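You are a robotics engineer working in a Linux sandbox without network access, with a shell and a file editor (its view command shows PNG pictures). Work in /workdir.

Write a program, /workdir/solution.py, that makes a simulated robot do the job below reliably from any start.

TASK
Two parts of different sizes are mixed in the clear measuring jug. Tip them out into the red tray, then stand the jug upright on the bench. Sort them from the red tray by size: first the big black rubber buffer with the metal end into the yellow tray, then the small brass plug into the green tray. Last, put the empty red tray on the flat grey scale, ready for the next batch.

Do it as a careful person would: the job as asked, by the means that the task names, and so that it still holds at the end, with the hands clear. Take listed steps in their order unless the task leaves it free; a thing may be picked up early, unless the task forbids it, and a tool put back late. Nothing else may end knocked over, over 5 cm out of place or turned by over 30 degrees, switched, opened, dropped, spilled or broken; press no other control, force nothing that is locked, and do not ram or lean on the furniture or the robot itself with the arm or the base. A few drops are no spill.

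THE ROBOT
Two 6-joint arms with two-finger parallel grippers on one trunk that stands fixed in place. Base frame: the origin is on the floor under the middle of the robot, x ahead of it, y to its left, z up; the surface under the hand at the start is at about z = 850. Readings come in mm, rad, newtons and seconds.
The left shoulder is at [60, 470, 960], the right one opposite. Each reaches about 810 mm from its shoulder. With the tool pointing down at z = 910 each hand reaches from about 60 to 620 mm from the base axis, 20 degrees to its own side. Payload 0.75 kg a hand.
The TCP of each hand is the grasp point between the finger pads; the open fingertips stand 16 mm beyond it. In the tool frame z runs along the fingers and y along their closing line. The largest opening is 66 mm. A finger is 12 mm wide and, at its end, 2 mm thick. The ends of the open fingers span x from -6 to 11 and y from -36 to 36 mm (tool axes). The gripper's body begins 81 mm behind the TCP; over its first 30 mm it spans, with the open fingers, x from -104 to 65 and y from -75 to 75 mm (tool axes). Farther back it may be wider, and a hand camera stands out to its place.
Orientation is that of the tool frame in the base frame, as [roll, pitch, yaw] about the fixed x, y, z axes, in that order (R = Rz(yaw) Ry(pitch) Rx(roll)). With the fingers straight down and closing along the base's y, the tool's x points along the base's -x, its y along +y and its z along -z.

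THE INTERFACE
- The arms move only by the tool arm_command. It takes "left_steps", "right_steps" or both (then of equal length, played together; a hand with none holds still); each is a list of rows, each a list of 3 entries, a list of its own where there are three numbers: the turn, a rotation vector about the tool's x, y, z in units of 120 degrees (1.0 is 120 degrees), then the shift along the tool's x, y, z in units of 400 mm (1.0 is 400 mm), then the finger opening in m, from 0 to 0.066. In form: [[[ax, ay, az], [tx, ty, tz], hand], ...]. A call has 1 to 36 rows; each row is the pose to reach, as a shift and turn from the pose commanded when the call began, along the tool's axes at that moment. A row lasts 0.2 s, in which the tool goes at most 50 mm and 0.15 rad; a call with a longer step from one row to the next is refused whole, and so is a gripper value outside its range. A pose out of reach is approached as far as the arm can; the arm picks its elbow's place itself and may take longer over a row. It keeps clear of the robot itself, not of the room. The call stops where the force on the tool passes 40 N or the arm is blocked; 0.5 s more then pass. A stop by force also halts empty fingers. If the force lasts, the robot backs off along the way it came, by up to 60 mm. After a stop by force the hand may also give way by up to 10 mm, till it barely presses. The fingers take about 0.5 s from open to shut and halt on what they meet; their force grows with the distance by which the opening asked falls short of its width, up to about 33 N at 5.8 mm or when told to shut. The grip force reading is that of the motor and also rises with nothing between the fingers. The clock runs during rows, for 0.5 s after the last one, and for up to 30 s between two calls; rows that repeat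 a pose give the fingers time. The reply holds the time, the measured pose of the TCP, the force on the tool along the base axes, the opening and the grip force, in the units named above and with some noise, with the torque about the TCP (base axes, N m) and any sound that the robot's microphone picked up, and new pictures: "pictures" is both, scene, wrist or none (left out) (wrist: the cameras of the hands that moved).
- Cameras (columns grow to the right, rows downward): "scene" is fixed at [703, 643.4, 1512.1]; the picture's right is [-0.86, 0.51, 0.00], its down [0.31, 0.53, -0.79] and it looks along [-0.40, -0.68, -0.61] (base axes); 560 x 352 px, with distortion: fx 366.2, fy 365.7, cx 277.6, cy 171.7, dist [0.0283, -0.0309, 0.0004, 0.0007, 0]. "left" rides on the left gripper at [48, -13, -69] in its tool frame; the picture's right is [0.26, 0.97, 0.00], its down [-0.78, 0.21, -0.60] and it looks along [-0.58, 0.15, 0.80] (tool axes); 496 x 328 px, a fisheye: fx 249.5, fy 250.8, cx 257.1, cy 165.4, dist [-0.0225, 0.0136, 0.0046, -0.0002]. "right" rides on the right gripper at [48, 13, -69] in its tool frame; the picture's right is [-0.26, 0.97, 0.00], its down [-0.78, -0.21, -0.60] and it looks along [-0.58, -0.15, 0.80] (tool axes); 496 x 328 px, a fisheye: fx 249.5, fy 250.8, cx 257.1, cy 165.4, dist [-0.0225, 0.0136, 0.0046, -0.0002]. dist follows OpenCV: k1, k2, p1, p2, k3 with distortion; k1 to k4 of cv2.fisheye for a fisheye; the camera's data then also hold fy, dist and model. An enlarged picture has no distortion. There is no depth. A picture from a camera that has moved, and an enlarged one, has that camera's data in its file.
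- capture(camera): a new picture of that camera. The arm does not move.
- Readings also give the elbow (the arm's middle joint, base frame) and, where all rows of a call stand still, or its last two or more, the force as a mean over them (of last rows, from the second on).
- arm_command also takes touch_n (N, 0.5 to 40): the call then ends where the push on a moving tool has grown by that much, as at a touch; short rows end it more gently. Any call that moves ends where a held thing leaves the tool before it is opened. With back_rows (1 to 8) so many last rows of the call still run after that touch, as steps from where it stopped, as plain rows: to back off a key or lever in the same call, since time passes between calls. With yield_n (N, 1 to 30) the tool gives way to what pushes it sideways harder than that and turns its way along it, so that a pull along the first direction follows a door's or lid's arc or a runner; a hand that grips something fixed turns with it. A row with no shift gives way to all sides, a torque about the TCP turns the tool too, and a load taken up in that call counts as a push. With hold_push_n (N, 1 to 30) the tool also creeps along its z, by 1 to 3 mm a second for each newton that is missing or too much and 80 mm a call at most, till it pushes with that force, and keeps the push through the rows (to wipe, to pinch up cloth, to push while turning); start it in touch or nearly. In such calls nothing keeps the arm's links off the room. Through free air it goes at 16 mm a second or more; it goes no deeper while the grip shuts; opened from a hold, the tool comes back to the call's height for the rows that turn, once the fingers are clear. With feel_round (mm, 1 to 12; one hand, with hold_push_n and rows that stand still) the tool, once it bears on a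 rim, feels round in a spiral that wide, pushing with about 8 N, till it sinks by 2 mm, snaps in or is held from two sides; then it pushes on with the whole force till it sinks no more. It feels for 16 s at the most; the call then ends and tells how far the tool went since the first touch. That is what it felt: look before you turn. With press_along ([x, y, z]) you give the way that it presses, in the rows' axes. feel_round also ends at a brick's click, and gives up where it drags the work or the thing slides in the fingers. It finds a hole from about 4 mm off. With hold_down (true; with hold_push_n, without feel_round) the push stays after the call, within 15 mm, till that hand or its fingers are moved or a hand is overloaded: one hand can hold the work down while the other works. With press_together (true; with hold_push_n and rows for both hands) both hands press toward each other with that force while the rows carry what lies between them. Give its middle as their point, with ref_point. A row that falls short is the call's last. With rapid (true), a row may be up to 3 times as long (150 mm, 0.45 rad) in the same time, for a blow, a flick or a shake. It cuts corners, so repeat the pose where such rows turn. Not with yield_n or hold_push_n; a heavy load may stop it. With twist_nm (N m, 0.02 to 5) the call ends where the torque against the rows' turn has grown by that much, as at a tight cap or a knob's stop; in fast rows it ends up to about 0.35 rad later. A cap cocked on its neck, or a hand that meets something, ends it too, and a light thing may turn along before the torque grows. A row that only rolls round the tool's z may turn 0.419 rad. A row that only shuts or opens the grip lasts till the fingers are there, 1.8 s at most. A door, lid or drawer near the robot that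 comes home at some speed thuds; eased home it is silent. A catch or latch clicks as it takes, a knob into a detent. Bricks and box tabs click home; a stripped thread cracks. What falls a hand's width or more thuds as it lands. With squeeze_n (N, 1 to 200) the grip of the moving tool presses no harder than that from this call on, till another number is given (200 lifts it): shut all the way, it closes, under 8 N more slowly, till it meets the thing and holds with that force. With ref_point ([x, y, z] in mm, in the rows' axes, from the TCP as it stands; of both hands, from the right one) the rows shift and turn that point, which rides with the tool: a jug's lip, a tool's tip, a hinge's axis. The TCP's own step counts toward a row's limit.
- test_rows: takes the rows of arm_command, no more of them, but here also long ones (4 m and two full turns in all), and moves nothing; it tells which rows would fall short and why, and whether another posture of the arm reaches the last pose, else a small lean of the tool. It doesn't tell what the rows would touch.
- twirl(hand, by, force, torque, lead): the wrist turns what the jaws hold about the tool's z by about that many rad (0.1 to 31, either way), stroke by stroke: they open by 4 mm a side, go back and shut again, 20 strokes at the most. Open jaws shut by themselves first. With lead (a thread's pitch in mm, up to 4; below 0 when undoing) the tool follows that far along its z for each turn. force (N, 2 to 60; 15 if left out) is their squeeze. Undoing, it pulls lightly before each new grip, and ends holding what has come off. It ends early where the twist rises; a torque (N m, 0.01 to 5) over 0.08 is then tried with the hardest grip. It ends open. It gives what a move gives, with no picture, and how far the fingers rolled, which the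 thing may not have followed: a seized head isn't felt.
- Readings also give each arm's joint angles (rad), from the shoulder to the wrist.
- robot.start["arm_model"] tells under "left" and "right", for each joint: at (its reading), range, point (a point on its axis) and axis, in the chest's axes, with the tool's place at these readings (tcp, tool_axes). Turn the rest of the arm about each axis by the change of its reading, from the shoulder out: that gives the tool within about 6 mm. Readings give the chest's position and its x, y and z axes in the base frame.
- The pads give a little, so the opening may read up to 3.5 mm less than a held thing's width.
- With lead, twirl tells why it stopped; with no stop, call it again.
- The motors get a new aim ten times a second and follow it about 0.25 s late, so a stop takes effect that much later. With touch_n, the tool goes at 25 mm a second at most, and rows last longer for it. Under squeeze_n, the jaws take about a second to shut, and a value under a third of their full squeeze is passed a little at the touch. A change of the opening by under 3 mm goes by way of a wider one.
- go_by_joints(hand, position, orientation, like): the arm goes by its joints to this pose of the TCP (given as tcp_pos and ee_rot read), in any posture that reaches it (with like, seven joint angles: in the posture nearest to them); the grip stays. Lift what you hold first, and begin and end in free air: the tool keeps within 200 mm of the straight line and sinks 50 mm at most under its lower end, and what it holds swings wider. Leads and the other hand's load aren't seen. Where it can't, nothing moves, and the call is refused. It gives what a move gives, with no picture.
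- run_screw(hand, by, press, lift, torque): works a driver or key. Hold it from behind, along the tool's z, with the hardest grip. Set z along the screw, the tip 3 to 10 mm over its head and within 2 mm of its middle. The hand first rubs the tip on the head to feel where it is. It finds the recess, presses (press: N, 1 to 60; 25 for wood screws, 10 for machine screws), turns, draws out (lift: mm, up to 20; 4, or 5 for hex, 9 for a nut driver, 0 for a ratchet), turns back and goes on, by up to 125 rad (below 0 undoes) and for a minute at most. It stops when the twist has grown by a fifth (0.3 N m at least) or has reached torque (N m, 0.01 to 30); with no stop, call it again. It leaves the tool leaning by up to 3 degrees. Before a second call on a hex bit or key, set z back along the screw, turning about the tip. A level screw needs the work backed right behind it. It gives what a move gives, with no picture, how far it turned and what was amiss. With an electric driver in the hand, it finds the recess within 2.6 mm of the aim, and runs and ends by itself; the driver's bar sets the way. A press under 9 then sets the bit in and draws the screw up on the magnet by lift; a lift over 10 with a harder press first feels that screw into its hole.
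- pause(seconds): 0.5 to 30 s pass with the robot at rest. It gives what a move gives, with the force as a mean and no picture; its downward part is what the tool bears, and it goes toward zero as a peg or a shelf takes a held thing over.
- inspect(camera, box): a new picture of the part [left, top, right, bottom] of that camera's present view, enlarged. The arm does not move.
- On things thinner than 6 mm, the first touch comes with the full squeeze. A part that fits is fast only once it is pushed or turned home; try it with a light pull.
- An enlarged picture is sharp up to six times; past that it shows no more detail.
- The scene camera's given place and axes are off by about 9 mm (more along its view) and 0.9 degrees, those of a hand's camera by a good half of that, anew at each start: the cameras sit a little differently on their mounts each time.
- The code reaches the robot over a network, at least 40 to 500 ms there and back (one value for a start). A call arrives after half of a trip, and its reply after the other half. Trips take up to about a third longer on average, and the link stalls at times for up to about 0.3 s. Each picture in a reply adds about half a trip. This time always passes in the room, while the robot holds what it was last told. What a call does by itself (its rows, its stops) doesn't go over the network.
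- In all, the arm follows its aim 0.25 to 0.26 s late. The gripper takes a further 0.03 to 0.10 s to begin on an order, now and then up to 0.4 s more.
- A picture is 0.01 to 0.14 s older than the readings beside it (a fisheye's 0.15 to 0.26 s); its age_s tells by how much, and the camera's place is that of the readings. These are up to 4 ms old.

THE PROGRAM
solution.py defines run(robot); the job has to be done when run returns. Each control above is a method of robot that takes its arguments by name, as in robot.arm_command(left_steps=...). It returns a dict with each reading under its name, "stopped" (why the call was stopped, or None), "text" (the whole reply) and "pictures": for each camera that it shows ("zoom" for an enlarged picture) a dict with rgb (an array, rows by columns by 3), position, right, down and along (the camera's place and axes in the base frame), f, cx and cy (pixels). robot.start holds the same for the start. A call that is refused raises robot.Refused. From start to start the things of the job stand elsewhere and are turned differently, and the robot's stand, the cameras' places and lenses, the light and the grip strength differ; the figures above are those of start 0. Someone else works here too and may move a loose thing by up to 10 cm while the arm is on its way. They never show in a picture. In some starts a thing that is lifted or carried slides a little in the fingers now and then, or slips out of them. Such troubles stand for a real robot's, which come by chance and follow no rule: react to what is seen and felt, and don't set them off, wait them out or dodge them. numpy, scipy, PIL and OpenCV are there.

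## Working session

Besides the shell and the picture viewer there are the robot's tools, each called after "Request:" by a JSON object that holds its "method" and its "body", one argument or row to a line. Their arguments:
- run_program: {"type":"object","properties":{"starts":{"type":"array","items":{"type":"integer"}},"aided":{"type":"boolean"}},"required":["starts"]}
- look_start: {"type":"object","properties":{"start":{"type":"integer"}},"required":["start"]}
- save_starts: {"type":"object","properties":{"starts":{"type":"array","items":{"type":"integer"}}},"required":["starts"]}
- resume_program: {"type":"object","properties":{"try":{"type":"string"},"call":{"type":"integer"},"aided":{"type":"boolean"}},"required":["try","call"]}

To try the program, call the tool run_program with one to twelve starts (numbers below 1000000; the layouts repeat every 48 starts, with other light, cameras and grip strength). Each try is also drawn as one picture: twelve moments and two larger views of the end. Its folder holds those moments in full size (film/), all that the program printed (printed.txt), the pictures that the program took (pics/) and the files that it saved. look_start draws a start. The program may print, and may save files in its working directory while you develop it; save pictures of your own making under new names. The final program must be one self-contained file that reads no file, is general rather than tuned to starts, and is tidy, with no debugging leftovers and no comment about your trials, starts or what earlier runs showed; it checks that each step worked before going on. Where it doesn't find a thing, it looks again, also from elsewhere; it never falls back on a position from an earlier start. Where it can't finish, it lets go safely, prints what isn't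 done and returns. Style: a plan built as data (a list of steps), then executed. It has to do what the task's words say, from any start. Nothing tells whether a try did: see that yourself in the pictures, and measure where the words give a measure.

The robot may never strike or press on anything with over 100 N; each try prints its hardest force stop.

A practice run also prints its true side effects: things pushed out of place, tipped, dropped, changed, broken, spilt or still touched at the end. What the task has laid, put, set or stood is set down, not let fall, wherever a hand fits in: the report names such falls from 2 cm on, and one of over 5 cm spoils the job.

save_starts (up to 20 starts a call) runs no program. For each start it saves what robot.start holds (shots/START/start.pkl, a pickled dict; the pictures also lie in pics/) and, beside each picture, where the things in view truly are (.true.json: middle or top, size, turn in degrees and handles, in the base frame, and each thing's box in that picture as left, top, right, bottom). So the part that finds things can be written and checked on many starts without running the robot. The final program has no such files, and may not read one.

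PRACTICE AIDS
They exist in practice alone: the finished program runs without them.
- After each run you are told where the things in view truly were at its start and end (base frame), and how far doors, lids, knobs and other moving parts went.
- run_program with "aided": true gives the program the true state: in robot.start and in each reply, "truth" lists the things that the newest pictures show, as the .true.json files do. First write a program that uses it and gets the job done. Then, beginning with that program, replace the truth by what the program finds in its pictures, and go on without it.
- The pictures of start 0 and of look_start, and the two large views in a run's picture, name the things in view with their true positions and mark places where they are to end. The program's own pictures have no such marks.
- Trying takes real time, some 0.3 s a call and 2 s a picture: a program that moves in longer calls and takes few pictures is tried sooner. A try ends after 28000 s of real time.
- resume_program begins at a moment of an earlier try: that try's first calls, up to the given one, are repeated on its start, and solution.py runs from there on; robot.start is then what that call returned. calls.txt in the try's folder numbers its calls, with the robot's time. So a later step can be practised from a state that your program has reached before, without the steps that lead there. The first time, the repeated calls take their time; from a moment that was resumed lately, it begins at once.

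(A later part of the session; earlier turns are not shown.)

Request:
{"method": "run_program", "body": {
  "starts": [2001,2014,2027,2040,2053,2066,2079,2092,2105,2118],
  "aided": true
}}

```text
start 2001: the program ran to its end; ended at 375 s after 138 calls; force stops 0; side effects: none; picture: runs/018_start2001/film.png
truly, at the start (base frame, mm): measuring jug middle [355.0, 235.0, 922.0], turned -90.0 degrees; parts tray middle [301.0, 3.0, 867.0], turned 51.0 degrees; packing top top [600.0, 95.0, 850.0], turned -90.0 degrees; rubber buffer middle [355.0, 230.0, 879.0], turned -90.0 degrees; parts tray middle [564.0, 203.0, 867.0], turned 27.0 degrees; brass plug middle [355.0, 270.0, 869.0], turned -90.0 degrees; parts tray middle [514.0, -16.0, 867.0], turned 91.0 degrees; flat scale pan top [413.0, -200.0, 868.0], turned -90.0 degrees; flat scale tare button middle [309.0, -255.0, 869.0], slid to -0.0 (shut 0.0, open 2.0); flat scale middle [395.0, -200.0, 859.0], turned -90.0 degrees
truly, at the end (base frame, mm): measuring jug middle [372.0, 389.0, 922.0], turned -91.0 degrees; parts tray middle [413.0, -200.0, 885.0], turned -91.0 degrees; packing top top [600.0, 95.0, 850.0], turned -90.0 degrees; rubber buffer middle [568.0, 197.0, 874.0], turned 28.0 degrees; parts tray middle [564.0, 203.0, 867.0], turned 28.0 degrees; brass plug middle [529.0, -13.0, 867.0], turned -39.0 degrees; parts tray middle [514.0, -16.0, 867.0], turned 91.0 degrees; flat scale pan top [413.0, -200.0, 868.0], turned -90.0 degrees; emergency stop button middle [490.0, -475.0, 920.0], slid to 0.0 (shut 0.0, open 8.0); sponge middle [325.0, 600.0, 866.0]; reset button middle [490.0, -543.0, 901.0], slid to -0.0 (shut 0.0, open 4.0); flat scale tare button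 middle [309.0, -255.0, 869.0], slid to -0.0 (shut 0.0, open 2.0); stop button middle [490.0, -611.0, 901.0], slid to -0.0 (shut 0.0, open 4.0); main switch middle [560.0, -475.0, 908.0], turned to 90.0 degrees (shut 0.0, open 90.0); microfibre cloth middle [515.0, 494.0, 862.0]; roller direction switch middle [560.0, -543.0, 907.0], turned to 90.0 degrees (shut 0.0, open 90.0)
truly, parts that move: flat scale tare button slides from 0 (shut) to 2 (open) mm: -0 at the start, -0 to -0 on the way, -0 at the end; emergency stop button slides from 0 (shut) to 8 (open) mm: 0 at the start, 0 to 0 on the way, 0 at the end; reset button slides from 0 (shut) to 4 (open) mm: -0 at the start, -0 to -0 on the way, -0 at the end; stop button slides from 0 (shut) to 4 (open) mm: -0 at the start, -0 to -0 on the way, -0 at the end; start button slides from 0 (shut) to 4 (open) mm: -0 at the start, -0 to -0 on the way, -0 at the end; mode switch turns from 0 (shut) to 90 (open) degrees: 0 at the start, 0 to 0 on the way, 0 at the end; speed dial turns from 0 (shut) to 90 (open) degrees: 45 at the start, 45 to 45 on the way, 45 at the end; main switch turns from 0 (shut) to 90 (open) degrees: 90 at the start, 90 to 90 on the way, 90 at the end
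Done.

start 2014: the program ran to its end; ended at 470 s after 165 calls; force stops 0; side effects: none; picture: runs/018_start2014/film.png
truly, at the start (base frame, mm): measuring jug middle [373.0, 235.0, 922.0], turned -90.0 degrees; parts tray middle [296.0, 15.0, 867.0], turned -53.0 degrees; packing top top [600.0, 95.0, 850.0], turned -90.0 degrees; rubber buffer middle [373.0, 230.0, 879.0], turned -90.0 degrees; parts tray middle [559.0, 201.0, 867.0], turned 94.0 degrees; brass plug middle [373.0, 270.0, 869.0], turned -90.0 degrees; parts tray middle [553.0, -31.0, 867.0], turned -177.0 degrees; flat scale pan top [431.0, -200.0, 868.0], turned -90.0 degrees; flat scale tare button middle [327.0, -255.0, 869.0], slid to -0.0 (shut 0.0, open 2.0); flat scale middle [413.0, -200.0, 859.0], turned -90.0 degrees; microfibre cloth middle [516.0, 494.0, 862.0]
truly, at the end (base frame, mm): measuring jug middle [389.0, 386.0, 922.0], turned -94.0 degrees; parts tray middle [431.0, -197.0, 885.0], turned -90.0 degrees; packing top top [600.0, 95.0, 850.0], turned -90.0 degrees; rubber buffer middle [568.0, 203.0, 873.0], turned -86.0 degrees; parts tray middle [559.0, 201.0, 867.0], turned 94.0 degrees; brass plug middle [558.0, -21.0, 867.0], turned -149.0 degrees; parts tray middle [553.0, -31.0, 867.0], turned -177.0 degrees; flat scale pan top [431.0, -200.0, 868.0], turned -90.0 degrees; emergency stop button middle [490.0, -475.0, 920.0], slid to 0.0 (shut 0.0, open 8.0); sponge middle [343.0, 600.0, 866.0]; reset button middle [490.0, -543.0, 901.0], slid to -0.0 (shut 0.0, open 4.0); spray bottle middle [510.0, 630.0, 985.0], turned -70.0 degrees; stop button middle [490.0, -611.0, 901.0], slid to -0.0 (shut 0.0, open 4.0); flat scale tare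 button middle [327.0, -255.0, 869.0], slid to -0.0 (shut 0.0, open 2.0); main switch middle [560.0, -475.0, 908.0], turned to 90.0 degrees (shut 0.0, open 90.0); microfibre cloth middle [516.0, 494.0, 862.0]
truly, parts that move: flat scale tare button slides from 0 (shut) to 2 (open) mm: -0 at the start, -0 to -0 on the way, -0 at the end; reset button slides from 0 (shut) to 4 (open) mm: -0 at the start, -0 to -0 on the way, -0 at the end; stop button slides from 0 (shut) to 4 (open) mm: -0 at the start, -0 to -0 on the way, -0 at the end; main switch turns from 0 (shut) to 90 (open) degrees: 90 at the start, 90 to 90 on the way, 90 at the end; roller direction switch turns from 0 (shut) to 90 (open) degrees: 90 at the start, 90 to 90 on the way, 90 at the end; start button slides from 0 (shut) to 4 (open) mm: -0 at the start, -0 to -0 on the way, -0 at the end; mode switch turns from 0 (shut) to 90 (open) degrees: 0 at the start, 0 to 0 on the way, 0 at the end; speed dial turns from 0 (shut) to 90 (open) degrees: 45 at the start, 45 to 45 on the way, 45 at the end
Could not put the red tray on the scale: it slipped from the right hand.
Done.

start 2027: the program ran to its end; ended at 353 s after 140 calls; force stops 0; side effects: none; picture: runs/018_start2027/film.png
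truly, at the start (base frame, mm): measuring jug middle [277.0, 285.0, 922.0], turned -90.0 degrees; parts tray middle [332.0, 49.0, 867.0], turned 162.0 degrees; packing top top [600.0, 145.0, 850.0], turned -90.0 degrees; rubber buffer middle [277.0, 280.0, 879.0], turned -90.0 degrees; parts tray middle [487.0, 263.0, 867.0], turned -67.0 degrees; brass plug middle [277.0, 320.0, 869.0], turned -90.0 degrees; parts tray middle [546.0, 73.0, 867.0], turned 178.0 degrees; flat scale pan top [335.0, -150.0, 868.0], turned -90.0 degrees; emergency stop button middle [490.0, -425.0, 920.0], slid to 0.0 (shut 0.0, open 8.0); reset button middle [490.0, -493.0, 901.0], slid to -0.0 (shut 0.0, open 4.0); stop button middle [490.0, -561.0, 901.0], slid to -0.0 (shut 0.0, open 4.0); start button middle [490.0, -629.0, 901.0], slid to -0.0 (shut 0.0, open 4.0); roller direction switch middle [560.0, -493.0, 907.0], turned to 90.0 degrees (shut 0.0, open 90.0); main switch middle [560.0, -425.0, 908.0], turned to 90.0 degrees (shut 0.0, open 90.0); mode switch middle [560.0, -561.0, 907.0], turned to 0.0 degrees (shut 0.0, open 90.0); speed dial middle [490.0, -697.0, 906.0], turned to 45.0 degrees (shut 0.0, open 90.0)
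truly, at the end (base frame, mm): measuring jug middle [290.0, 417.0, 922.0], turned -85.0 degrees; parts tray middle [336.0, -151.0, 885.0], turned 89.0 degrees; packing top top [600.0, 145.0, 850.0], turned -90.0 degrees; rubber buffer middle [501.0, 272.0, 874.0], turned -50.0 degrees; parts tray middle [487.0, 263.0, 867.0], turned -67.0 degrees; brass plug middle [541.0, 71.0, 867.0], turned 87.0 degrees; parts tray middle [541.0, 74.0, 867.0], turned 178.0 degrees; flat scale pan top [335.0, -150.0, 868.0], turned -90.0 degrees; emergency stop button middle [490.0, -425.0, 920.0], slid to 0.0 (shut 0.0, open 8.0); sponge middle [247.0, 650.0, 866.0]; reset button middle [490.0, -493.0, 901.0], slid to -0.0 (shut 0.0, open 4.0); stop button middle [490.0, -561.0, 901.0], slid to -0.0 (shut 0.0, open 4.0); spray bottle middle [510.0, 680.0, 985.0], turned -70.0 degrees; start button middle [490.0, -629.0, 901.0], slid to -0.0 (shut 0.0, open 4.0); main switch middle [560.0, -425.0, 908.0], turned to 90.0 degrees (shut 0.0, open 90.0); roller direction switch middle [560.0, -493.0, 907.0], turned to 90.0 degrees (shut 0.0, open 90.0)
truly, parts that move: emergency stop button slides from 0 (shut) to 8 (open) mm: 0 at the start, 0 to 0 on the way, 0 at the end; reset button slides from 0 (shut) to 4 (open) mm: -0 at the start, -0 to -0 on the way, -0 at the end; stop button slides from 0 (shut) to 4 (open) mm: -0 at the start, -0 to -0 on the way, -0 at the end; start button slides from 0 (shut) to 4 (open) mm: -0 at the start, -0 to -0 on the way, -0 at the end; roller direction switch turns from 0 (shut) to 90 (open) degrees: 90 at the start, 90 to 90 on the way, 90 at the end; main switch turns from 0 (shut) to 90 (open) degrees: 90 at the start, 90 to 90 on the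 way, 90 at the end; mode switch turns from 0 (shut) to 90 (open) degrees: 0 at the start, 0 to 0 on the way, 0 at the end; speed dial turns from 0 (shut) to 90 (open) degrees: 45 at the start, 45 to 45 on the way, 45 at the end
Done.

start 2040: the program ran to its end; ended at 386 s after 141 calls; force stops 0; side effects: none; picture: runs/018_start2040/film.png
truly, at the start (base frame, mm): measuring jug middle [300.0, 235.0, 922.0], turned -90.0 degrees; parts tray middle [297.0, -23.0, 867.0], turned 3.0 degrees; packing top top [600.0, 95.0, 850.0], turned -90.0 degrees; rubber buffer middle [300.0, 230.0, 879.0], turned -90.0 degrees; parts tray middle [484.0, 194.0, 867.0], turned 103.0 degrees; brass plug middle [300.0, 270.0, 869.0], turned -90.0 degrees; parts tray middle [489.0, -9.0, 867.0], turned 5.0 degrees; flat scale pan top [358.0, -200.0, 868.0], turned -90.0 degrees; flat scale middle [340.0, -200.0, 859.0], turned -90.0 degrees; flat scale tare button middle [254.0, -255.0, 869.0], slid to -0.0 (shut 0.0, open 2.0)
truly, at the end (base frame, mm): measuring jug middle [316.0, 387.0, 922.0], turned -92.0 degrees; parts tray middle [358.0, -202.0, 885.0], turned -91.0 degrees; packing top top [600.0, 95.0, 850.0], turned -90.0 degrees; rubber buffer middle [494.0, 203.0, 874.0], turned -54.0 degrees; parts tray middle [484.0, 194.0, 867.0], turned 103.0 degrees; brass plug middle [488.0, -2.0, 867.0], turned -79.0 degrees; parts tray middle [489.0, -9.0, 867.0], turned 5.0 degrees; flat scale pan top [358.0, -200.0, 868.0], turned -90.0 degrees; emergency stop button middle [490.0, -475.0, 920.0], slid to 0.0 (shut 0.0, open 8.0); sponge middle [270.0, 600.0, 866.0]; reset button middle [490.0, -543.0, 901.0], slid to -0.0 (shut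 0.0, open 4.0); flat scale tare button middle [254.0, -255.0, 869.0], slid to -0.0 (shut 0.0, open 2.0); stop button middle [490.0, -611.0, 901.0], slid to -0.0 (shut 0.0, open 4.0); main switch middle [560.0, -475.0, 908.0], turned to 90.0 degrees (shut 0.0, open 90.0); roller direction switch middle [560.0, -543.0, 907.0], turned to 90.0 degrees (shut 0.0, open 90.0); mode switch middle [560.0, -611.0, 907.0], turned to 0.0 degrees (shut 0.0, open 90.0)
truly, parts that move: flat scale tare button slides from 0 (shut) to 2 (open) mm: -0 at the start, -0 to -0 on the way, -0 at the end; emergency stop button slides from 0 (shut) to 8 (open) mm: 0 at the start, 0 to 0 on the way, 0 at the end; reset button slides from 0 (shut) to 4 (open) mm: -0 at the start, -0 to -0 on the way, -0 at the end; stop button slides from 0 (shut) to 4 (open) mm: -0 at the start, -0 to -0 on the way, -0 at the end; main switch turns from 0 (shut) to 90 (open) degrees: 90 at the start, 90 to 90 on the way, 90 at the end; roller direction switch turns from 0 (shut) to 90 (open) degrees: 90 at the start, 90 to 90 on the way, 90 at the end; start button slides from 0 (shut) to 4 (open) mm: -0 at the start, -0 to -0 on the way, -0 at the end; clamp switch turns from 0 (shut) to 90 (open) degrees: 0 at the start, 0 to 0 on the way, 0 at the end
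Done.

start 2053: the program ran to its end; ended at 354 s after 137 calls; force stops 0; side effects: none; picture: runs/018_start2053/film.png
truly, at the start (base frame, mm): measuring jug middle [320.0, 142.0, 922.0], turned -90.0 degrees; parts tray middle [354.0, -93.0, 867.0], turned -136.0 degrees; packing top top [600.0, 45.0, 850.0], turned -90.0 degrees; rubber buffer middle [320.0, 137.0, 879.0], turned -90.0 degrees; parts tray middle [508.0, 112.0, 867.0], turned 6.0 degrees; brass plug middle [320.0, 177.0, 869.0], turned -90.0 degrees; parts tray middle [609.0, -82.0, 867.0], turned 103.0 degrees; flat scale pan top [378.0, -293.0, 868.0], turned -90.0 degrees; flat scale middle [360.0, -293.0, 859.0], turned -90.0 degrees; flat scale tare button middle [274.0, -348.0, 869.0], slid to -0.0 (shut 0.0, open 2.0)
truly, at the end (base frame, mm): measuring jug middle [334.0, 293.0, 922.0], turned -91.0 degrees; parts tray middle [382.0, -293.0, 885.0], turned -90.0 degrees; packing top top [600.0, 45.0, 850.0], turned -90.0 degrees; rubber buffer middle [494.0, 124.0, 879.0], turned -51.0 degrees; parts tray middle [509.0, 112.0, 867.0], turned 6.0 degrees; brass plug middle [606.0, -88.0, 869.0], turned -166.0 degrees; parts tray middle [609.0, -82.0, 867.0], turned 103.0 degrees; flat scale pan top [378.0, -293.0, 868.0], turned -90.0 degrees; sponge middle [290.0, 507.0, 866.0]; flat scale tare button middle [274.0, -348.0, 869.0], slid to -0.0 (shut 0.0, open 2.0); emergency stop button middle [490.0, -525.0, 920.0], slid to 0.0 (shut 0.0, open 8.0); spray bottle middle [510.0, 580.0, 985.0], turned -70.0 degrees; flat scale middle [360.0, -293.0, 859.0], turned -90.0 degrees; reset button middle [490.0, -593.0, 901.0], slid to -0.0 (shut 0.0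, open 4.0); main switch middle [560.0, -525.0, 908.0], turned to 90.0 degrees (shut 0.0, open 90.0); stop button middle [490.0, -661.0, 901.0], slid to -0.0 (shut 0.0, open 4.0)
truly, parts that move: flat scale tare button slides from 0 (shut) to 2 (open) mm: -0 at the start, -0 to -0 on the way, -0 at the end; emergency stop button slides from 0 (shut) to 8 (open) mm: 0 at the start, 0 to 0 on the way, 0 at the end; reset button slides from 0 (shut) to 4 (open) mm: -0 at the start, -0 to -0 on the way, -0 at the end; main switch turns from 0 (shut) to 90 (open) degrees: 90 at the start, 90 to 90 on the way, 90 at the end; stop button slides from 0 (shut) to 4 (open) mm: -0 at the start, -0 to -0 on the way, -0 at the end; roller direction switch turns from 0 (shut) to 90 (open) degrees: 90 at the start, 90 to 90 on the way, 90 at the end; start button slides from 0 (shut) to 4 (open) mm: -0 at the start, -0 to -0 on the way, -0 at the end; print button slides from 0 (shut) to 4 (open) mm: -0 at the start, -0 to -0 on the way, -0 at the end
Done.

start 2066: the program ran to its end; ended at 338 s after 138 calls; force stops 0; side effects: none; picture: runs/018_start2066/film.png
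truly, at the start (base frame, mm): measuring jug middle [353.0, 235.0, 922.0], turned -90.0 degrees; parts tray middle [278.0, 0.0, 867.0], turned -100.0 degrees; packing top top [600.0, 95.0, 850.0], turned -90.0 degrees; rubber buffer middle [353.0, 230.0, 879.0], turned -90.0 degrees; parts tray middle [530.0, 197.0, 867.0], turned 152.0 degrees; brass plug middle [353.0, 270.0, 869.0], turned -90.0 degrees; parts tray middle [547.0, 12.0, 867.0], turned 173.0 degrees; flat scale pan top [411.0, -200.0, 868.0], turned -90.0 degrees; emergency stop button middle [490.0, -475.0, 920.0], slid to 0.0 (shut 0.0, open 8.0); reset button middle [490.0, -543.0, 901.0], slid to -0.0 (shut 0.0, open 4.0); stop button middle [490.0, -611.0, 901.0], slid to -0.0 (shut 0.0, open 4.0); main switch middle [560.0, -475.0, 908.0], turned to 90.0 degrees (shut 0.0, open 90.0); flat scale tare button middle [307.0, -255.0, 869.0], slid to -0.0 (shut 0.0, open 2.0); roller direction switch middle [560.0, -543.0, 907.0], turned to 90.0 degrees (shut 0.0, open 90.0); start button middle [490.0, -679.0, 901.0], slid to -0.0 (shut 0.0, open 4.0); mode switch middle [560.0, -611.0, 907.0], turned to 0.0 degrees (shut 0.0, open 90.0)
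truly, at the end (base frame, mm): measuring jug middle [368.0, 383.0, 922.0], turned -91.0 degrees; parts tray middle [411.0, -200.0, 885.0], turned -89.0 degrees; packing top top [600.0, 95.0, 850.0], turned -90.0 degrees; rubber buffer middle [533.0, 192.0, 873.0], turned -62.0 degrees; parts tray middle [530.0, 197.0, 867.0], turned 152.0 degrees; brass plug middle [553.0, 16.0, 867.0], turned 74.0 degrees; parts tray middle [547.0, 12.0, 867.0], turned 173.0 degrees; flat scale pan top [411.0, -200.0, 868.0], turned -90.0 degrees; emergency stop button middle [490.0, -475.0, 920.0], slid to 0.0 (shut 0.0, open 8.0); sponge middle [323.0, 600.0, 866.0]; reset button middle [490.0, -543.0, 901.0], slid to -0.0 (shut 0.0, open 4.0); flat scale tare button middle [307.0, -255.0, 869.0], slid to -0.0 (shut 0.0, open 2.0); stop button middle [490.0, -611.0, 901.0], slid to -0.0 (shut 0.0, open 4.0); main switch middle [560.0, -475.0, 908.0], turned to 90.0 degrees (shut 0.0, open 90.0); microfibre cloth middle [515.0, 494.0, 862.0]; roller direction switch middle [560.0, -543.0, 907.0], turned to 90.0 degrees (shut 0.0, open 90.0)
truly, parts that move: emergency stop button slides from 0 (shut) to 8 (open) mm: 0 at the start, 0 to 0 on the way, 0 at the end; reset button slides from 0 (shut) to 4 (open) mm: -0 at the start, -0 to -0 on the way, -0 at the end; stop button slides from 0 (shut) to 4 (open) mm: -0 at the start, -0 to -0 on the way, -0 at the end; main switch turns from 0 (shut) to 90 (open) degrees: 90 at the start, 90 to 90 on the way, 90 at the end; flat scale tare button slides from 0 (shut) to 2 (open) mm: -0 at the start, -0 to -0 on the way, -0 at the end; roller direction switch turns from 0 (shut) to 90 (open) degrees: 90 at the start, 90 to 90 on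 the way, 90 at the end; start button slides from 0 (shut) to 4 (open) mm: -0 at the start, -0 to -0 on the way, -0 at the end; mode switch turns from 0 (shut) to 90 (open) degrees: 0 at the start, 0 to 0 on the way, 0 at the end
Done.

start 2079: the program ran to its end; ended at 520 s after 186 calls; force stops 0; side effects: none; picture: runs/018_start2079/film.png
truly, at the start (base frame, mm): measuring jug middle [361.0, 235.0, 922.0], turned -90.0 degrees; parts tray middle [387.0, -9.0, 867.0], turned -86.0 degrees; packing top top [600.0, 95.0, 850.0], turned -90.0 degrees; rubber buffer middle [361.0, 230.0, 879.0], turned -90.0 degrees; parts tray middle [555.0, 155.0, 867.0], turned 85.0 degrees; brass plug middle [361.0, 270.0, 869.0], turned -90.0 degrees; parts tray middle [551.0, -33.0, 867.0], turned 0.0 degrees; flat scale pan top [419.0, -200.0, 868.0], turned -90.0 degrees; flat scale middle [401.0, -200.0, 859.0], turned -90.0 degrees; flat scale tare button middle [315.0, -255.0, 869.0], slid to -0.0 (shut 0.0, open 2.0)
truly, at the end (base frame, mm): measuring jug middle [377.0, 389.0, 922.0], turned -96.0 degrees; parts tray middle [419.0, -202.0, 885.0], turned -91.0 degrees; packing top top [600.0, 95.0, 850.0], turned -90.0 degrees; rubber buffer middle [556.0, 155.0, 874.0], turned -91.0 degrees; parts tray middle [556.0, 154.0, 867.0], turned 85.0 degrees; brass plug middle [535.0, -17.0, 867.0], turned -62.0 degrees; parts tray middle [581.0, -25.0, 867.0], turned 0.0 degrees; flat scale pan top [419.0, -200.0, 868.0], turned -90.0 degrees; sponge middle [331.0, 600.0, 866.0]; emergency stop button middle [490.0, -475.0, 920.0], slid to 0.0 (shut 0.0, open 8.0); reset button middle [490.0, -543.0, 901.0], slid to -0.0 (shut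 0.0, open 4.0); spray bottle middle [510.0, 630.0, 985.0], turned -70.0 degrees; flat scale tare button middle [315.0, -255.0, 869.0], slid to -0.0 (shut 0.0, open 2.0); stop button middle [490.0, -611.0, 901.0], slid to -0.0 (shut 0.0, open 4.0); microfibre cloth middle [515.0, 494.0, 862.0]; main switch middle [560.0, -475.0, 908.0], turned to 90.0 degrees (shut 0.0, open 90.0)
truly, parts that move: flat scale tare button slides from 0 (shut) to 2 (open) mm: -0 at the start, -0 to -0 on the way, -0 at the end; emergency stop button slides from 0 (shut) to 8 (open) mm: 0 at the start, 0 to 0 on the way, 0 at the end; stop button slides from 0 (shut) to 4 (open) mm: -0 at the start, -0 to -0 on the way, -0 at the end; main switch turns from 0 (shut) to 90 (open) degrees: 90 at the start, 90 to 90 on the way, 90 at the end; roller direction switch turns from 0 (shut) to 90 (open) degrees: 90 at the start, 90 to 90 on the way, 90 at the end; start button slides from 0 (shut) to 4 (open) mm: -0 at the start, -0 to -0 on the way, -0 at the end; mode switch turns from 0 (shut) to 90 (open) degrees: 0 at the start, 0 to 0 on the way, 0 at the end; reset button slides from 0 (shut) to 4 (open) mm: -0 at the start, -0 to -0 on the way, -0 at the end
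Could not put the plug into the green tray: it slipped from the right hand.
Could not put the plug into the green tray: it slipped from the left hand.
Done.

start 2092: the program ran to its end; ended at 361 s after 138 calls; force stops 0; side effects: none; picture: runs/018_start2092/film.png
truly, at the start (base frame, mm): measuring jug middle [279.0, 235.0, 922.0], turned -90.0 degrees; parts tray middle [313.0, -9.0, 867.0], turned 169.0 degrees; packing top top [600.0, 95.0, 850.0], turned -90.0 degrees; rubber buffer middle [279.0, 230.0, 879.0], turned -90.0 degrees; parts tray middle [486.0, 212.0, 867.0], turned -77.0 degrees; brass plug middle [279.0, 270.0, 869.0], turned -90.0 degrees; parts tray middle [600.0, 36.0, 867.0], turned -2.0 degrees; flat scale pan top [337.0, -200.0, 868.0], turned -90.0 degrees; emergency stop button middle [490.0, -475.0, 920.0], slid to 0.0 (shut 0.0, open 8.0); reset button middle [490.0, -543.0, 901.0], slid to -0.0 (shut 0.0, open 4.0); stop button middle [490.0, -611.0, 901.0], slid to -0.0 (shut 0.0, open 4.0); main switch middle [560.0, -475.0, 908.0], turned to 90.0 degrees (shut 0.0, open 90.0); flat scale tare button middle [233.0, -255.0, 869.0], slid to -0.0 (shut 0.0, open 2.0); roller direction switch middle [560.0, -543.0, 907.0], turned to 90.0 degrees (shut 0.0, open 90.0); start button middle [490.0, -679.0, 901.0], slid to -0.0 (shut 0.0, open 4.0); mode switch middle [560.0, -611.0, 907.0], turned to 0.0 degrees (shut 0.0, open 90.0)
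truly, at the end (base frame, mm): measuring jug middle [298.0, 388.0, 922.0], turned -89.0 degrees; parts tray middle [335.0, -201.0, 885.0], turned 89.0 degrees; packing top top [600.0, 95.0, 850.0], turned -90.0 degrees; rubber buffer middle [490.0, 213.0, 873.0], turned -60.0 degrees; parts tray middle [486.0, 212.0, 867.0], turned -77.0 degrees; brass plug middle [545.0, 36.0, 867.0], turned 3.0 degrees; parts tray middle [598.0, 37.0, 867.0], turned -2.0 degrees; flat scale pan top [337.0, -200.0, 868.0], turned -90.0 degrees; emergency stop button middle [490.0, -475.0, 920.0], slid to 0.0 (shut 0.0, open 8.0); reset button middle [490.0, -543.0, 901.0], slid to -0.0 (shut 0.0, open 4.0); flat scale tare button middle [233.0, -255.0, 869.0], slid to -0.0 (shut 0.0, open 2.0); stop button middle [490.0, -611.0, 901.0], slid to -0.0 (shut 0.0, open 4.0); main switch middle [560.0, -475.0, 908.0], turned to 90.0 degrees (shut 0.0, open 90.0); roller direction switch middle [560.0, -543.0, 907.0], turned to 90.0 degrees (shut 0.0, open 90.0); start button middle [490.0, -679.0, 901.0], slid to -0.0 (shut 0.0, open 4.0); flat scale middle [319.0, -200.0, 859.0], turned -90.0 degrees
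truly, parts that move: emergency stop button slides from 0 (shut) to 8 (open) mm: 0 at the start, 0 to 0 on the way, 0 at the end; reset button slides from 0 (shut) to 4 (open) mm: -0 at the start, -0 to -0 on the way, -0 at the end; stop button slides from 0 (shut) to 4 (open) mm: -0 at the start, -0 to -0 on the way, -0 at the end; main switch turns from 0 (shut) to 90 (open) degrees: 90 at the start, 90 to 90 on the way, 90 at the end; flat scale tare button slides from 0 (shut) to 2 (open) mm: -0 at the start, -0 to -0 on the way, -0 at the end; roller direction switch turns from 0 (shut) to 90 (open) degrees: 90 at the start, 90 to 90 on the way, 90 at the end; start button slides from 0 (shut) to 4 (open) mm: -0 at the start, -0 to -0 on the way, -0 at the end; mode switch turns from 0 (shut) to 90 (open) degrees: 0 at the start, 0 to 0 on the way, 0 at the end
Done.

start 2105: the program ran to its end; ended at 365 s after 140 calls; force stops 0; side effects: none; picture: runs/018_start2105/film.png
truly, at the start (base frame, mm): measuring jug middle [363.0, 235.0, 922.0], turned -90.0 degrees; parts tray middle [355.0, -3.0, 867.0], turned -34.0 degrees; packing top top [600.0, 95.0, 850.0], turned -90.0 degrees; rubber buffer middle [363.0, 230.0, 879.0], turned -90.0 degrees; parts tray middle [565.0, 202.0, 867.0], turned 118.0 degrees; brass plug middle [363.0, 270.0, 869.0], turned -90.0 degrees; parts tray middle [581.0, -16.0, 867.0], turned 180.0 degrees; flat scale pan top [421.0, -200.0, 868.0], turned -90.0 degrees; emergency stop button middle [490.0, -475.0, 920.0], slid to 0.0 (shut 0.0, open 8.0); reset button middle [490.0, -543.0, 901.0], slid to -0.0 (shut 0.0, open 4.0); stop button middle [490.0, -611.0, 901.0], slid to -0.0 (shut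 0.0, open 4.0); main switch middle [560.0, -475.0, 908.0], turned to 90.0 degrees (shut 0.0, open 90.0); flat scale tare button middle [317.0, -255.0, 869.0], slid to -0.0 (shut 0.0, open 2.0); roller direction switch middle [560.0, -543.0, 907.0], turned to 90.0 degrees (shut 0.0, open 90.0); start button middle [490.0, -679.0, 901.0], slid to -0.0 (shut 0.0, open 4.0); mode switch middle [560.0, -611.0, 907.0], turned to 0.0 degrees (shut 0.0, open 90.0)
truly, at the end (base frame, mm): measuring jug middle [382.0, 387.0, 922.0], turned -91.0 degrees; parts tray middle [421.0, -199.0, 885.0], turned -90.0 degrees; packing top top [600.0, 95.0, 850.0], turned -90.0 degrees; rubber buffer middle [566.0, 197.0, 874.0], turned -148.0 degrees; parts tray middle [565.0, 202.0, 867.0], turned 118.0 degrees; brass plug middle [548.0, -13.0, 869.0], turned 50.0 degrees; parts tray middle [580.0, -16.0, 867.0], turned 180.0 degrees; flat scale pan top [421.0, -200.0, 868.0], turned -90.0 degrees; emergency stop button middle [490.0, -475.0, 920.0], slid to 0.0 (shut 0.0, open 8.0); sponge middle [333.0, 600.0, 866.0]; reset button middle [490.0, -543.0, 901.0], slid to -0.0 (shut 0.0, open 4.0); stop button middle [490.0, -611.0, 901.0], slid to -0.0 (shut 0.0, open 4.0); flat scale tare button middle [317.0, -255.0, 869.0], slid to -0.0 (shut 0.0, open 2.0); main switch middle [560.0, -475.0, 908.0], turned to 90.0 degrees (shut 0.0, open 90.0); roller direction switch middle [560.0, -543.0, 907.0], turned to 90.0 degrees (shut 0.0, open 90.0); microfibre cloth middle [515.0, 494.0, 862.0]
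truly, parts that move: emergency stop button slides from 0 (shut) to 8 (open) mm: 0 at the start, 0 to 0 on the way, 0 at the end; reset button slides from 0 (shut) to 4 (open) mm: -0 at the start, -0 to -0 on the way, -0 at the end; stop button slides from 0 (shut) to 4 (open) mm: -0 at the start, -0 to -0 on the way, -0 at the end; main switch turns from 0 (shut) to 90 (open) degrees: 90 at the start, 90 to 90 on the way, 90 at the end; flat scale tare button slides from 0 (shut) to 2 (open) mm: -0 at the start, -0 to -0 on the way, -0 at the end; roller direction switch turns from 0 (shut) to 90 (open) degrees: 90 at the start, 90 to 90 on the way, 90 at the end; start button slides from 0 (shut) to 4 (open) mm: -0 at the start, -0 to -0 on the way, -0 at the end; mode switch turns from 0 (shut) to 90 (open) degrees: 0 at the start, 0 to 0 on the way, 0 at the end
Done.

start 2118: the program ran to its end; ended at 354 s after 140 calls; force stops 0; side effects: none; picture: runs/018_start2118/film.png
truly, at the start (base frame, mm): measuring jug middle [286.0, 135.0, 922.0], turned -90.0 degrees; parts tray middle [312.0, -106.0, 867.0], turned -15.0 degrees; packing top top [600.0, -5.0, 850.0], turned -90.0 degrees; rubber buffer middle [286.0, 130.0, 879.0], turned -90.0 degrees; parts tray middle [451.0, 94.0, 867.0], turned -4.0 degrees; brass plug middle [286.0, 170.0, 869.0], turned -90.0 degrees; parts tray middle [575.0, -132.0, 867.0], turned -22.0 degrees; flat scale pan top [344.0, -300.0, 868.0], turned -90.0 degrees; flat scale middle [326.0, -300.0, 859.0], turned -90.0 degrees; flat scale tare button middle [240.0, -355.0, 869.0], slid to -0.0 (shut 0.0, open 2.0)
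truly, at the end (base frame, mm): measuring jug middle [294.0, 289.0, 922.0], turned -89.0 degrees; parts tray middle [345.0, -298.0, 885.0], turned -90.0 degrees; packing top top [600.0, -5.0, 850.0], turned -90.0 degrees; rubber buffer middle [457.0, 102.0, 873.0], turned 73.0 degrees; parts tray middle [449.0, 95.0, 867.0], turned -4.0 degrees; brass plug middle [592.0, -115.0, 867.0], turned 97.0 degrees; parts tray middle [575.0, -132.0, 867.0], turned -22.0 degrees; flat scale pan top [344.0, -300.0, 868.0], turned -90.0 degrees; flat scale tare button middle [240.0, -355.0, 869.0], slid to -0.0 (shut 0.0, open 2.0); emergency stop button middle [490.0, -575.0, 920.0], slid to 0.0 (shut 0.0, open 8.0); flat scale middle [326.0, -300.0, 859.0], turned -90.0 degrees; reset button middle [490.0, -643.0, 901.0], slid to -0.0 (shut 0.0, open 4.0); main switch middle [560.0, -575.0, 908.0], turned to 90.0 degrees (shut 0.0, open 90.0); stop button middle [490.0, -711.0, 901.0], slid to -0.0 (shut 0.0, open 4.0); roller direction switch middle [560.0, -643.0, 907.0], turned to 90.0 degrees (shut 0.0, open 90.0); mode switch middle [560.0, -711.0, 907.0], turned to 0.0 degrees (shut 0.0, open 90.0)
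truly, parts that move: flat scale tare button slides from 0 (shut) to 2 (open) mm: -0 at the start, -0 to -0 on the way, -0 at the end; emergency stop button slides from 0 (shut) to 8 (open) mm: 0 at the start, 0 to 0 on the way, 0 at the end; reset button slides from 0 (shut) to 4 (open) mm: -0 at the start, -0 to -0 on the way, -0 at the end; stop button slides from 0 (shut) to 4 (open) mm: -0 at the start, -0 to -0 on the way, -0 at the end; roller direction switch turns from 0 (shut) to 90 (open) degrees: 90 at the start, 90 to 90 on the way, 90 at the end; mode switch turns from 0 (shut) to 90 (open) degrees: 0 at the start, 0 to 0 on the way, 0 at the end; start button slides from 0 (shut) to 4 (open) mm: -0 at the start, -0 to -0 on the way, -0 at the end; main switch turns from 0 (shut) to 90 (open) degrees: 90 at the start, 90 to 90 on the way, 90 at the end
Done.
```

```bash
cd /workdir; wc -l src/*.py solution.py; cd dev; python dg.py 018 | head -60; cat ../runs/018_start2079/notes.txt | head -120
```

```text
   232 src/a_geom.py
   216 src/b_view.py
   253 src/c_survey.py
   126 src/d_parts.py
   141 src/e_shapes.py
   275 src/g_arm.py
    72 src/h_pour.py
   135 src/i_grips.py
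   419 src/j_job.py
  1945 solution.py
  3814 total
start2001 jug .73 .51 .57 | gap 7.6 39.0 26.4 2.1 | buff .87@92 .88@91 .85@90 .87@88 .77@91 | plug .77@97 .66@101 .82@101 .76@102 .87@100 .85@90 | grasp l7.4/46/40 l6.3/46/40 r4.0/33/31 r2.1/33/31 | scale .87 .82 .71 | cpu 122
start2014 jug .64 .52 .58 | gap 6.1 38.5 29.8 2.0 2.0 | buff .85@93 .85@94 .69@92 .82@89 .45@99 .82@90 | plug .83@99 .68@101 .81@100 .75@99 .78@101 .74@101 | grasp l8.9/54/40 l7.1/54/40 l7.3/38/24 l6.3/38/24 | scale .91 .86 .63 .68 | cpu 139
      [132] STOP stopped in row 7 (right hand): the held thing left the tool; the comma
      [132] FAIL it slipped from the right hand
start2027 jug .72 .52 .42 | gap 6.2 37.5 29.4 2.1 | buff .85@116 .87@118 .86@117 .77@126 .85@90 | plug .82@100 .73@102 .85@102 .80@95 .81@95 .77@98 | grasp l8.9/54/40 l7.7/54/40 l8.5/44/30 l7.2/44/30 | scale .88 .84 .73 | cpu 130
start2040 jug .67 .49 .59 | gap 5.9 38.0 30.2 2.2 | buff .88@92 .87@95 .85@93 .86@90 .72@89 | plug .74@93 .77@93 .72@90 .73@96 .84@102 .78@100 | grasp l8.5/54/40 l7.4/54/40 r8.2/44/30 r7.0/44/30 | scale .83 .65 .64 | cpu 134
start2053 jug .69 .48 .62 | gap 6.5 38.3 30.4 2.1 | buff .96@2 .94@2 .92@1 .94@1 .87@1 | plug .79@89 .72@95 .78@90 .68@98 .78@94 .88@179 | grasp r8.8/54/40 r7.6/54/40 r7.5/40/31 r6.3/40/31 | scale .89 .73 .66 | cpu 130
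start2066 jug .69 .50 .53 | gap 5.8 37.8 29.8 2.5 | buff .87@94 .85@90 .87@90 .88@90 .83@89 | plug .76@95 .72@96 .79@95 .73@98 .86@101 .76@100 | grasp l8.3/49/40 l7.0/49/40 l6.8/36/30 l5.3/36/30 | scale .89 .74 .56 | cpu 119
start2079 jug .73 .49 .57 | gap 5.9 5.1 29.7 30.1 26.4 2.1 | buff .85@91 .84@90 .83@91 .82@91 .81@90 | plug .86@98 .79@99 .80@103 .74@96 .89@98 .79@98 .76@99 .82@102 .80@98 .75@96 .87@95 .80@98 | grasp l5.9/22/8 l4.7/14/8 r7.1/44/30 r6.2/44/30 l6.5/39/30 l6.4/39/30 r6.4/38/24 r5.0/38/24 | scale .91 .63 .68 | cpu 173
      [64] moved {'green'}
      [102] STOP stopped in row 7 (right hand): the held thing left the tool; the comma
      [102] FAIL it slipped from the right hand
      [124] STOP stopped in row 7 (left hand): the held thing left the tool; the comman
      [124] FAIL it slipped from the left hand
start2092 jug .69 .41 .35 | gap 8.3 37.9 29.2 2.4 | buff .85@90 .88@89 .85@90 .82@88 .87@89 .23@58 | plug .73@96 .79@97 .79@92 .81@95 .88@92 .85@94 | grasp l8.4/54/40 l7.3/54/40 l8.1/39/30 l7.0/39/30 | scale .88 .72 .67 | cpu 135
start2105 jug .72 .50 .55 | gap 6.5 49.1 30.1 2.1 | buff .86@94 .88@90 .79@90 .84@90 .84@90 | plug .80@101 .79@100 .79@101 .76@100 .80@94 .70@104 | grasp l7.3/59/50 l6.2/59/50 l8.3/45/31 l6.8/45/31 | scale .90 .75 .65 | cpu 123
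start2118 jug .72 .48 .54 | gap 6.3 48.8 29.3 1.8 | buff .86@92 .82@91 .83@92 .83@90 .80@92 | plug .78@92 .74@97 .79@94 .75@95 .89@94 .78@96 | grasp r8.2/64/50 r7.0/64/50 r7.7/39/30 r6.7/44/30 | scale .87 .68 .50 | cpu 131
[0] == get_bearings
[3] look scene gry  red [391.7 -16.2 -86. ]
[4] look left ry  red [392.2 -12.3 -86. ]
[5] look right gr  red [397.8  -9.  -85.6]
[5] == empty_jug red
[8] look left gr  red [398.1  -9.3 -85.4]
[8] spot_jug (0.65 [370.7 252.7   1.6])
[10] look left ry  red [396.5  -7.3 -85.5]
[11] fit_jug 0.73 [364.7 255.    1.6]
[12] look scene gry  red [396.7  -7.3 -85.6]
[12] bare_spots 40 150.00
[16] look left gry  red [397.9  -8.6 -85.6]
[16] refit_jug 0.49 [367.1 249.8   1.7]
[21] follow left touch err [ 0.6 -0.7 -0.1]
[22] close_in left err [0.5 1.1 0.5] gap 5.90
[25] look scene gry  red [397.4  -8.8 -85.8]
[27] look scene gry  red [397.3  -8.5 -85.8]
[29] look scene gry  red [397.7  -9.4 -85.4]
[31] look scene gry  red [397.9  -9.6 -85.2]
[33] look scene gry  red [398.   -9.7 -85.1]
[35] look scene gry  red [407.3  22.6 -89.2]
[37] look scene gry  red [407.5  22.7 -89.1]
[39] look scene gry  red [407.5  22.6 -89.1]
[44] follow left touch err [ 1.6 -0.5  4.6]
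[47] put_down left <[385.  309.1 936.1] tilt120 yaw2>
[49] look left gry  red [406.8  21.8 -89.2]
[49] refit_jug 0.57 [380.4 405.    1.6]
[52] look left r  red [407.6  21.9 -89.3]
[53] fit_part buffer 1 <[443.6  76.8 874. ] tilt91 yaw163> 0.85
[55] look left r  red [407.8  21.9 -89.4]
[56] fit_part plug 1 <[387.8  82.8 868.9] tilt98 yaw56> 0.86
[56] == bring buffer red
[56] == bring plug red
[56] == bring buffer yellow
[58] look left r  red [408.   22.  -89.4]
[59] fit_part buffer 1 <[444.2  76.2 874. ] tilt90 yaw102> 0.84
[61] look left gr  red [408.7  22.1 -89.3]
[62] fit_part buffer 2 <[444.9  77.7 874. ] tilt91 yaw92> 0.83
[62] fit_part plug 2 <[388.4  83.3 868.3] tilt99 yaw107> 0.79
[62] plan_grasp buffer (5.99 left <[442.8  54.7 880.6] tilt163 yaw91> 22.00 8.00)
[64] look left gry MOVED {'green'} red [407.5  22.5 -89.3]
[65] fit_part buffer 1 <[445.2  80.1 874. ] tilt91 yaw91> 0.82
[65] plan_grasp buffer (4.75 left <[445.5  57.6 876.8] tilt163 yaw95> 14.40 8.00)
[71] follow left touch err [ 0.8  0.3 -0.7]
[72] close_in left err [ 0.6 -0.4  5.4] gap 5.10
[75] look left   red [407.5  22.5 -89.3]
[76] look scene gry  red [409.4  23.3 -88.7]
[79] follow left touch err [ 0.6 -1.1  3.5]
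[82] put_down left <[544.3 158.9 872.7] tilt168 yaw-1>
[83] look left ry  red [409.3  24.5 -88.8]
[84] fit_part buffer 1 <[564.2 158.1 874. ] tilt90 yaw-82> 0.81
[84] == bring plug green
[87] look right ry  red [409.2  24.5 -88.9]
[88] fit_part plug 1 <[388.8  85.5 869. ] tilt103 yaw104> 0.80
[90] look right ry  red [410.4  25.5 -88.8]
[91] fit_part plug 2 <[389.4  86.2 867.6] tilt96 yaw-60> 0.74
[91] plan_grasp plug (7.14 right <[390.8  78.9 876.8] tilt155 yaw112> 44.00 30.00)
[93] look right r  red [409.7  24.8 -88.8]
[94] fit_part plug 1 <[388.9  85.6 869.1] tilt98 yaw25> 0.89
[94] plan_grasp plug (6.24 right <[390.3  78.2 878.3] tilt155 yaw113> 44.00 30.00)
[100] follow right touch err [ 0.7 -0.2 -1.4]
[101] close_in right err [-0.4  1.5  1.9] gap 29.70
[102] STOPPED stopped in row 7 (right hand): the held thing left the tool; the commanded pose is now the measured one
[102] TROUBLE in follow it slipped from the right hand
[102] FAILED it slipped from the right hand
[102] == g True
[106] let_go
[106] == bring plug green
[108] look right ry  red [410.5  25.7 -89. ]
[109] fit_part plug 1 <[392.7  83.2 868.1] tilt98 yaw101> 0.79
[111] look right ry  red [410.7  25.9 -89. ]
[112] fit_part plug 2 <[392.9  83.6 868.1] tilt99 yaw-46> 0.76
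[112] plan_grasp plug (6.59 left <[392.9  80.4 875.5] tilt171 yaw111> 39.00 30.00)
[115] look left ry  red [410.8  25.8 -88.9]
[116] fit_part plug 1 <[391.5  84.7 868.7] tilt102 yaw-11> 0.82
[116] plan_grasp plug (6.42 left <[390.4  81.1 880. ] tilt168 yaw112> 39.00 30.00)
[122] follow left touch err [0.3 0.2 0.6]
[123] close_in left err [0.1 0.7 0.6] gap 30.10
[124] STOPPED stopped in row 7 (left hand): the held thing left the tool; the commanded pose is now the measured one
[124] TROUBLE in follow it slipped from the left hand
[124] FAILED it slipped from the left hand
[124] == g True
[128] let_go
[128] == bring plug green
[131] look right ry  red [410.7  25.7 -89. ]
[132] fit_part plug 1 <[381.3  81.4 868.8] tilt98 yaw73> 0.80
[134] look right ry  red [410.8  26.  -89. ]
[135] fit_part plug 2 <[381.3  81.5 867.6] tilt96 yaw106> 0.75
[135] plan_grasp plug (6.41 right <[374.6  74.9 877.1] tilt158 yaw24> 38.00 24.00)
[138] look right r  red [411.   25.8 -88.9]
[139] fit_part plug 1 <[380.8  81.5 867.3] tilt95 yaw108> 0.87
[139] plan_grasp plug (5.04 right <[376.7  76.  877.7] tilt158 yaw24> 38.00 24.00)
[145] follow right touch err [-0.8 -1.1 -0.7]
[146] close_in right err [ 1.3 -2.7 -2. ] gap 26.40
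[149] look right gy  red [411.3  26.3 -88.9]
[152] follow right touch err [-0.1 -0.4 -1.9]
[155] put_down right <[539.  -23.2 882.7] tilt150 yaw7>
[156] look right ry  red [410.5  24.7 -88.8]
[157] fit_part plug 1 <[546.2 -14.3 868.9] tilt98 yaw-21> 0.80
[157] == put_on_scale red
[159] look right gry  red [409.4  24.9 -88.7]
[159] spot_scale (0.81 [ 431.  -198.5    0. ])
[160] refit_scale 0.91 [ 430.5 -199.     0. ]
[164] look left ry  red [409.6  25.7 -88.8]
[164] plan_tray_move (right <[ 17.  -58.5  35.5] tilt180 yaw-0> 3)
[167] look right r  red [409.7  25.7 -88.8]
[172] follow right touch err [ 0.4 -0.1  1.4]
[173] close_in right err [0.2 0.8 2.6] gap 2.10
[176] look right   red [409.7  25.7 -88.8]
[176] refit_scale 0.63 [ 432.  -199.5   -0. ]
[179] follow right touch err [ 0.1 -0.   2.1]
[182] put_down right <[ 372.6 -216.3  900.9] tilt180 yaw-90>
[184] look right gr  red [ 430.1 -200.2  -90.7]
[184] refit_scale 0.68 [ 430.5 -202.    -0. ]
[184] == stand_clear
[186] cpu 173.48
```

```bash
cd /workdir; ls runs/018_start2079; sed -n 1,200p runs/018_start2079/calls.txt | cut -c1-200 | sed -n 22,70p; cat runs/018_start2079/printed.txt | tail -20
```

```text
calls.txt
film
film.png
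log.pkl
notes.txt
pics
printed.txt
solution.py
22 54.1 s arm_command
23 56.6 s arm_command
24 61.6 s arm_command
25 61.8 s capture
26 67.0 s arm_command
27 67.2 s capture
28 72.0 s arm_command
29 72.3 s capture
30 76.9 s arm_command
31 77.1 s capture
32 81.5 s arm_command
33 81.8 s capture
34 86.8 s arm_command
35 87.1 s capture
36 92.3 s arm_command
37 92.5 s capture
38 97.1 s arm_command
39 97.3 s capture
40 106.7 s arm_command
41 111.5 s arm_command
42 113.7 s arm_command
43 115.2 s arm_command
44 117.0 s arm_command
45 119.1 s arm_command
46 121.3 s arm_command
47 122.7 s arm_command
48 123.8 s arm_command
49 124.1 s capture
50 127.9 s arm_command
51 132.4 s arm_command
52 132.6 s capture
53 134.5 s inspect
54 142.8 s arm_command
55 143.0 s capture
56 144.0 s inspect
57 151.8 s arm_command
58 152.1 s capture
59 153.5 s inspect
60 162.4 s arm_command
61 162.6 s capture
62 164.6 s inspect
63 189.3 s arm_command
64 189.5 s capture
65 192.0 s inspect
66 196.5 s arm_command
67 197.9 s arm_command
68 199.5 s arm_command
69 200.8 s arm_command
70 202.2 s arm_command
Could not put the plug into the green tray: it slipped from the right hand.
Could not put the plug into the green tray: it slipped from the left hand.
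Done.
```

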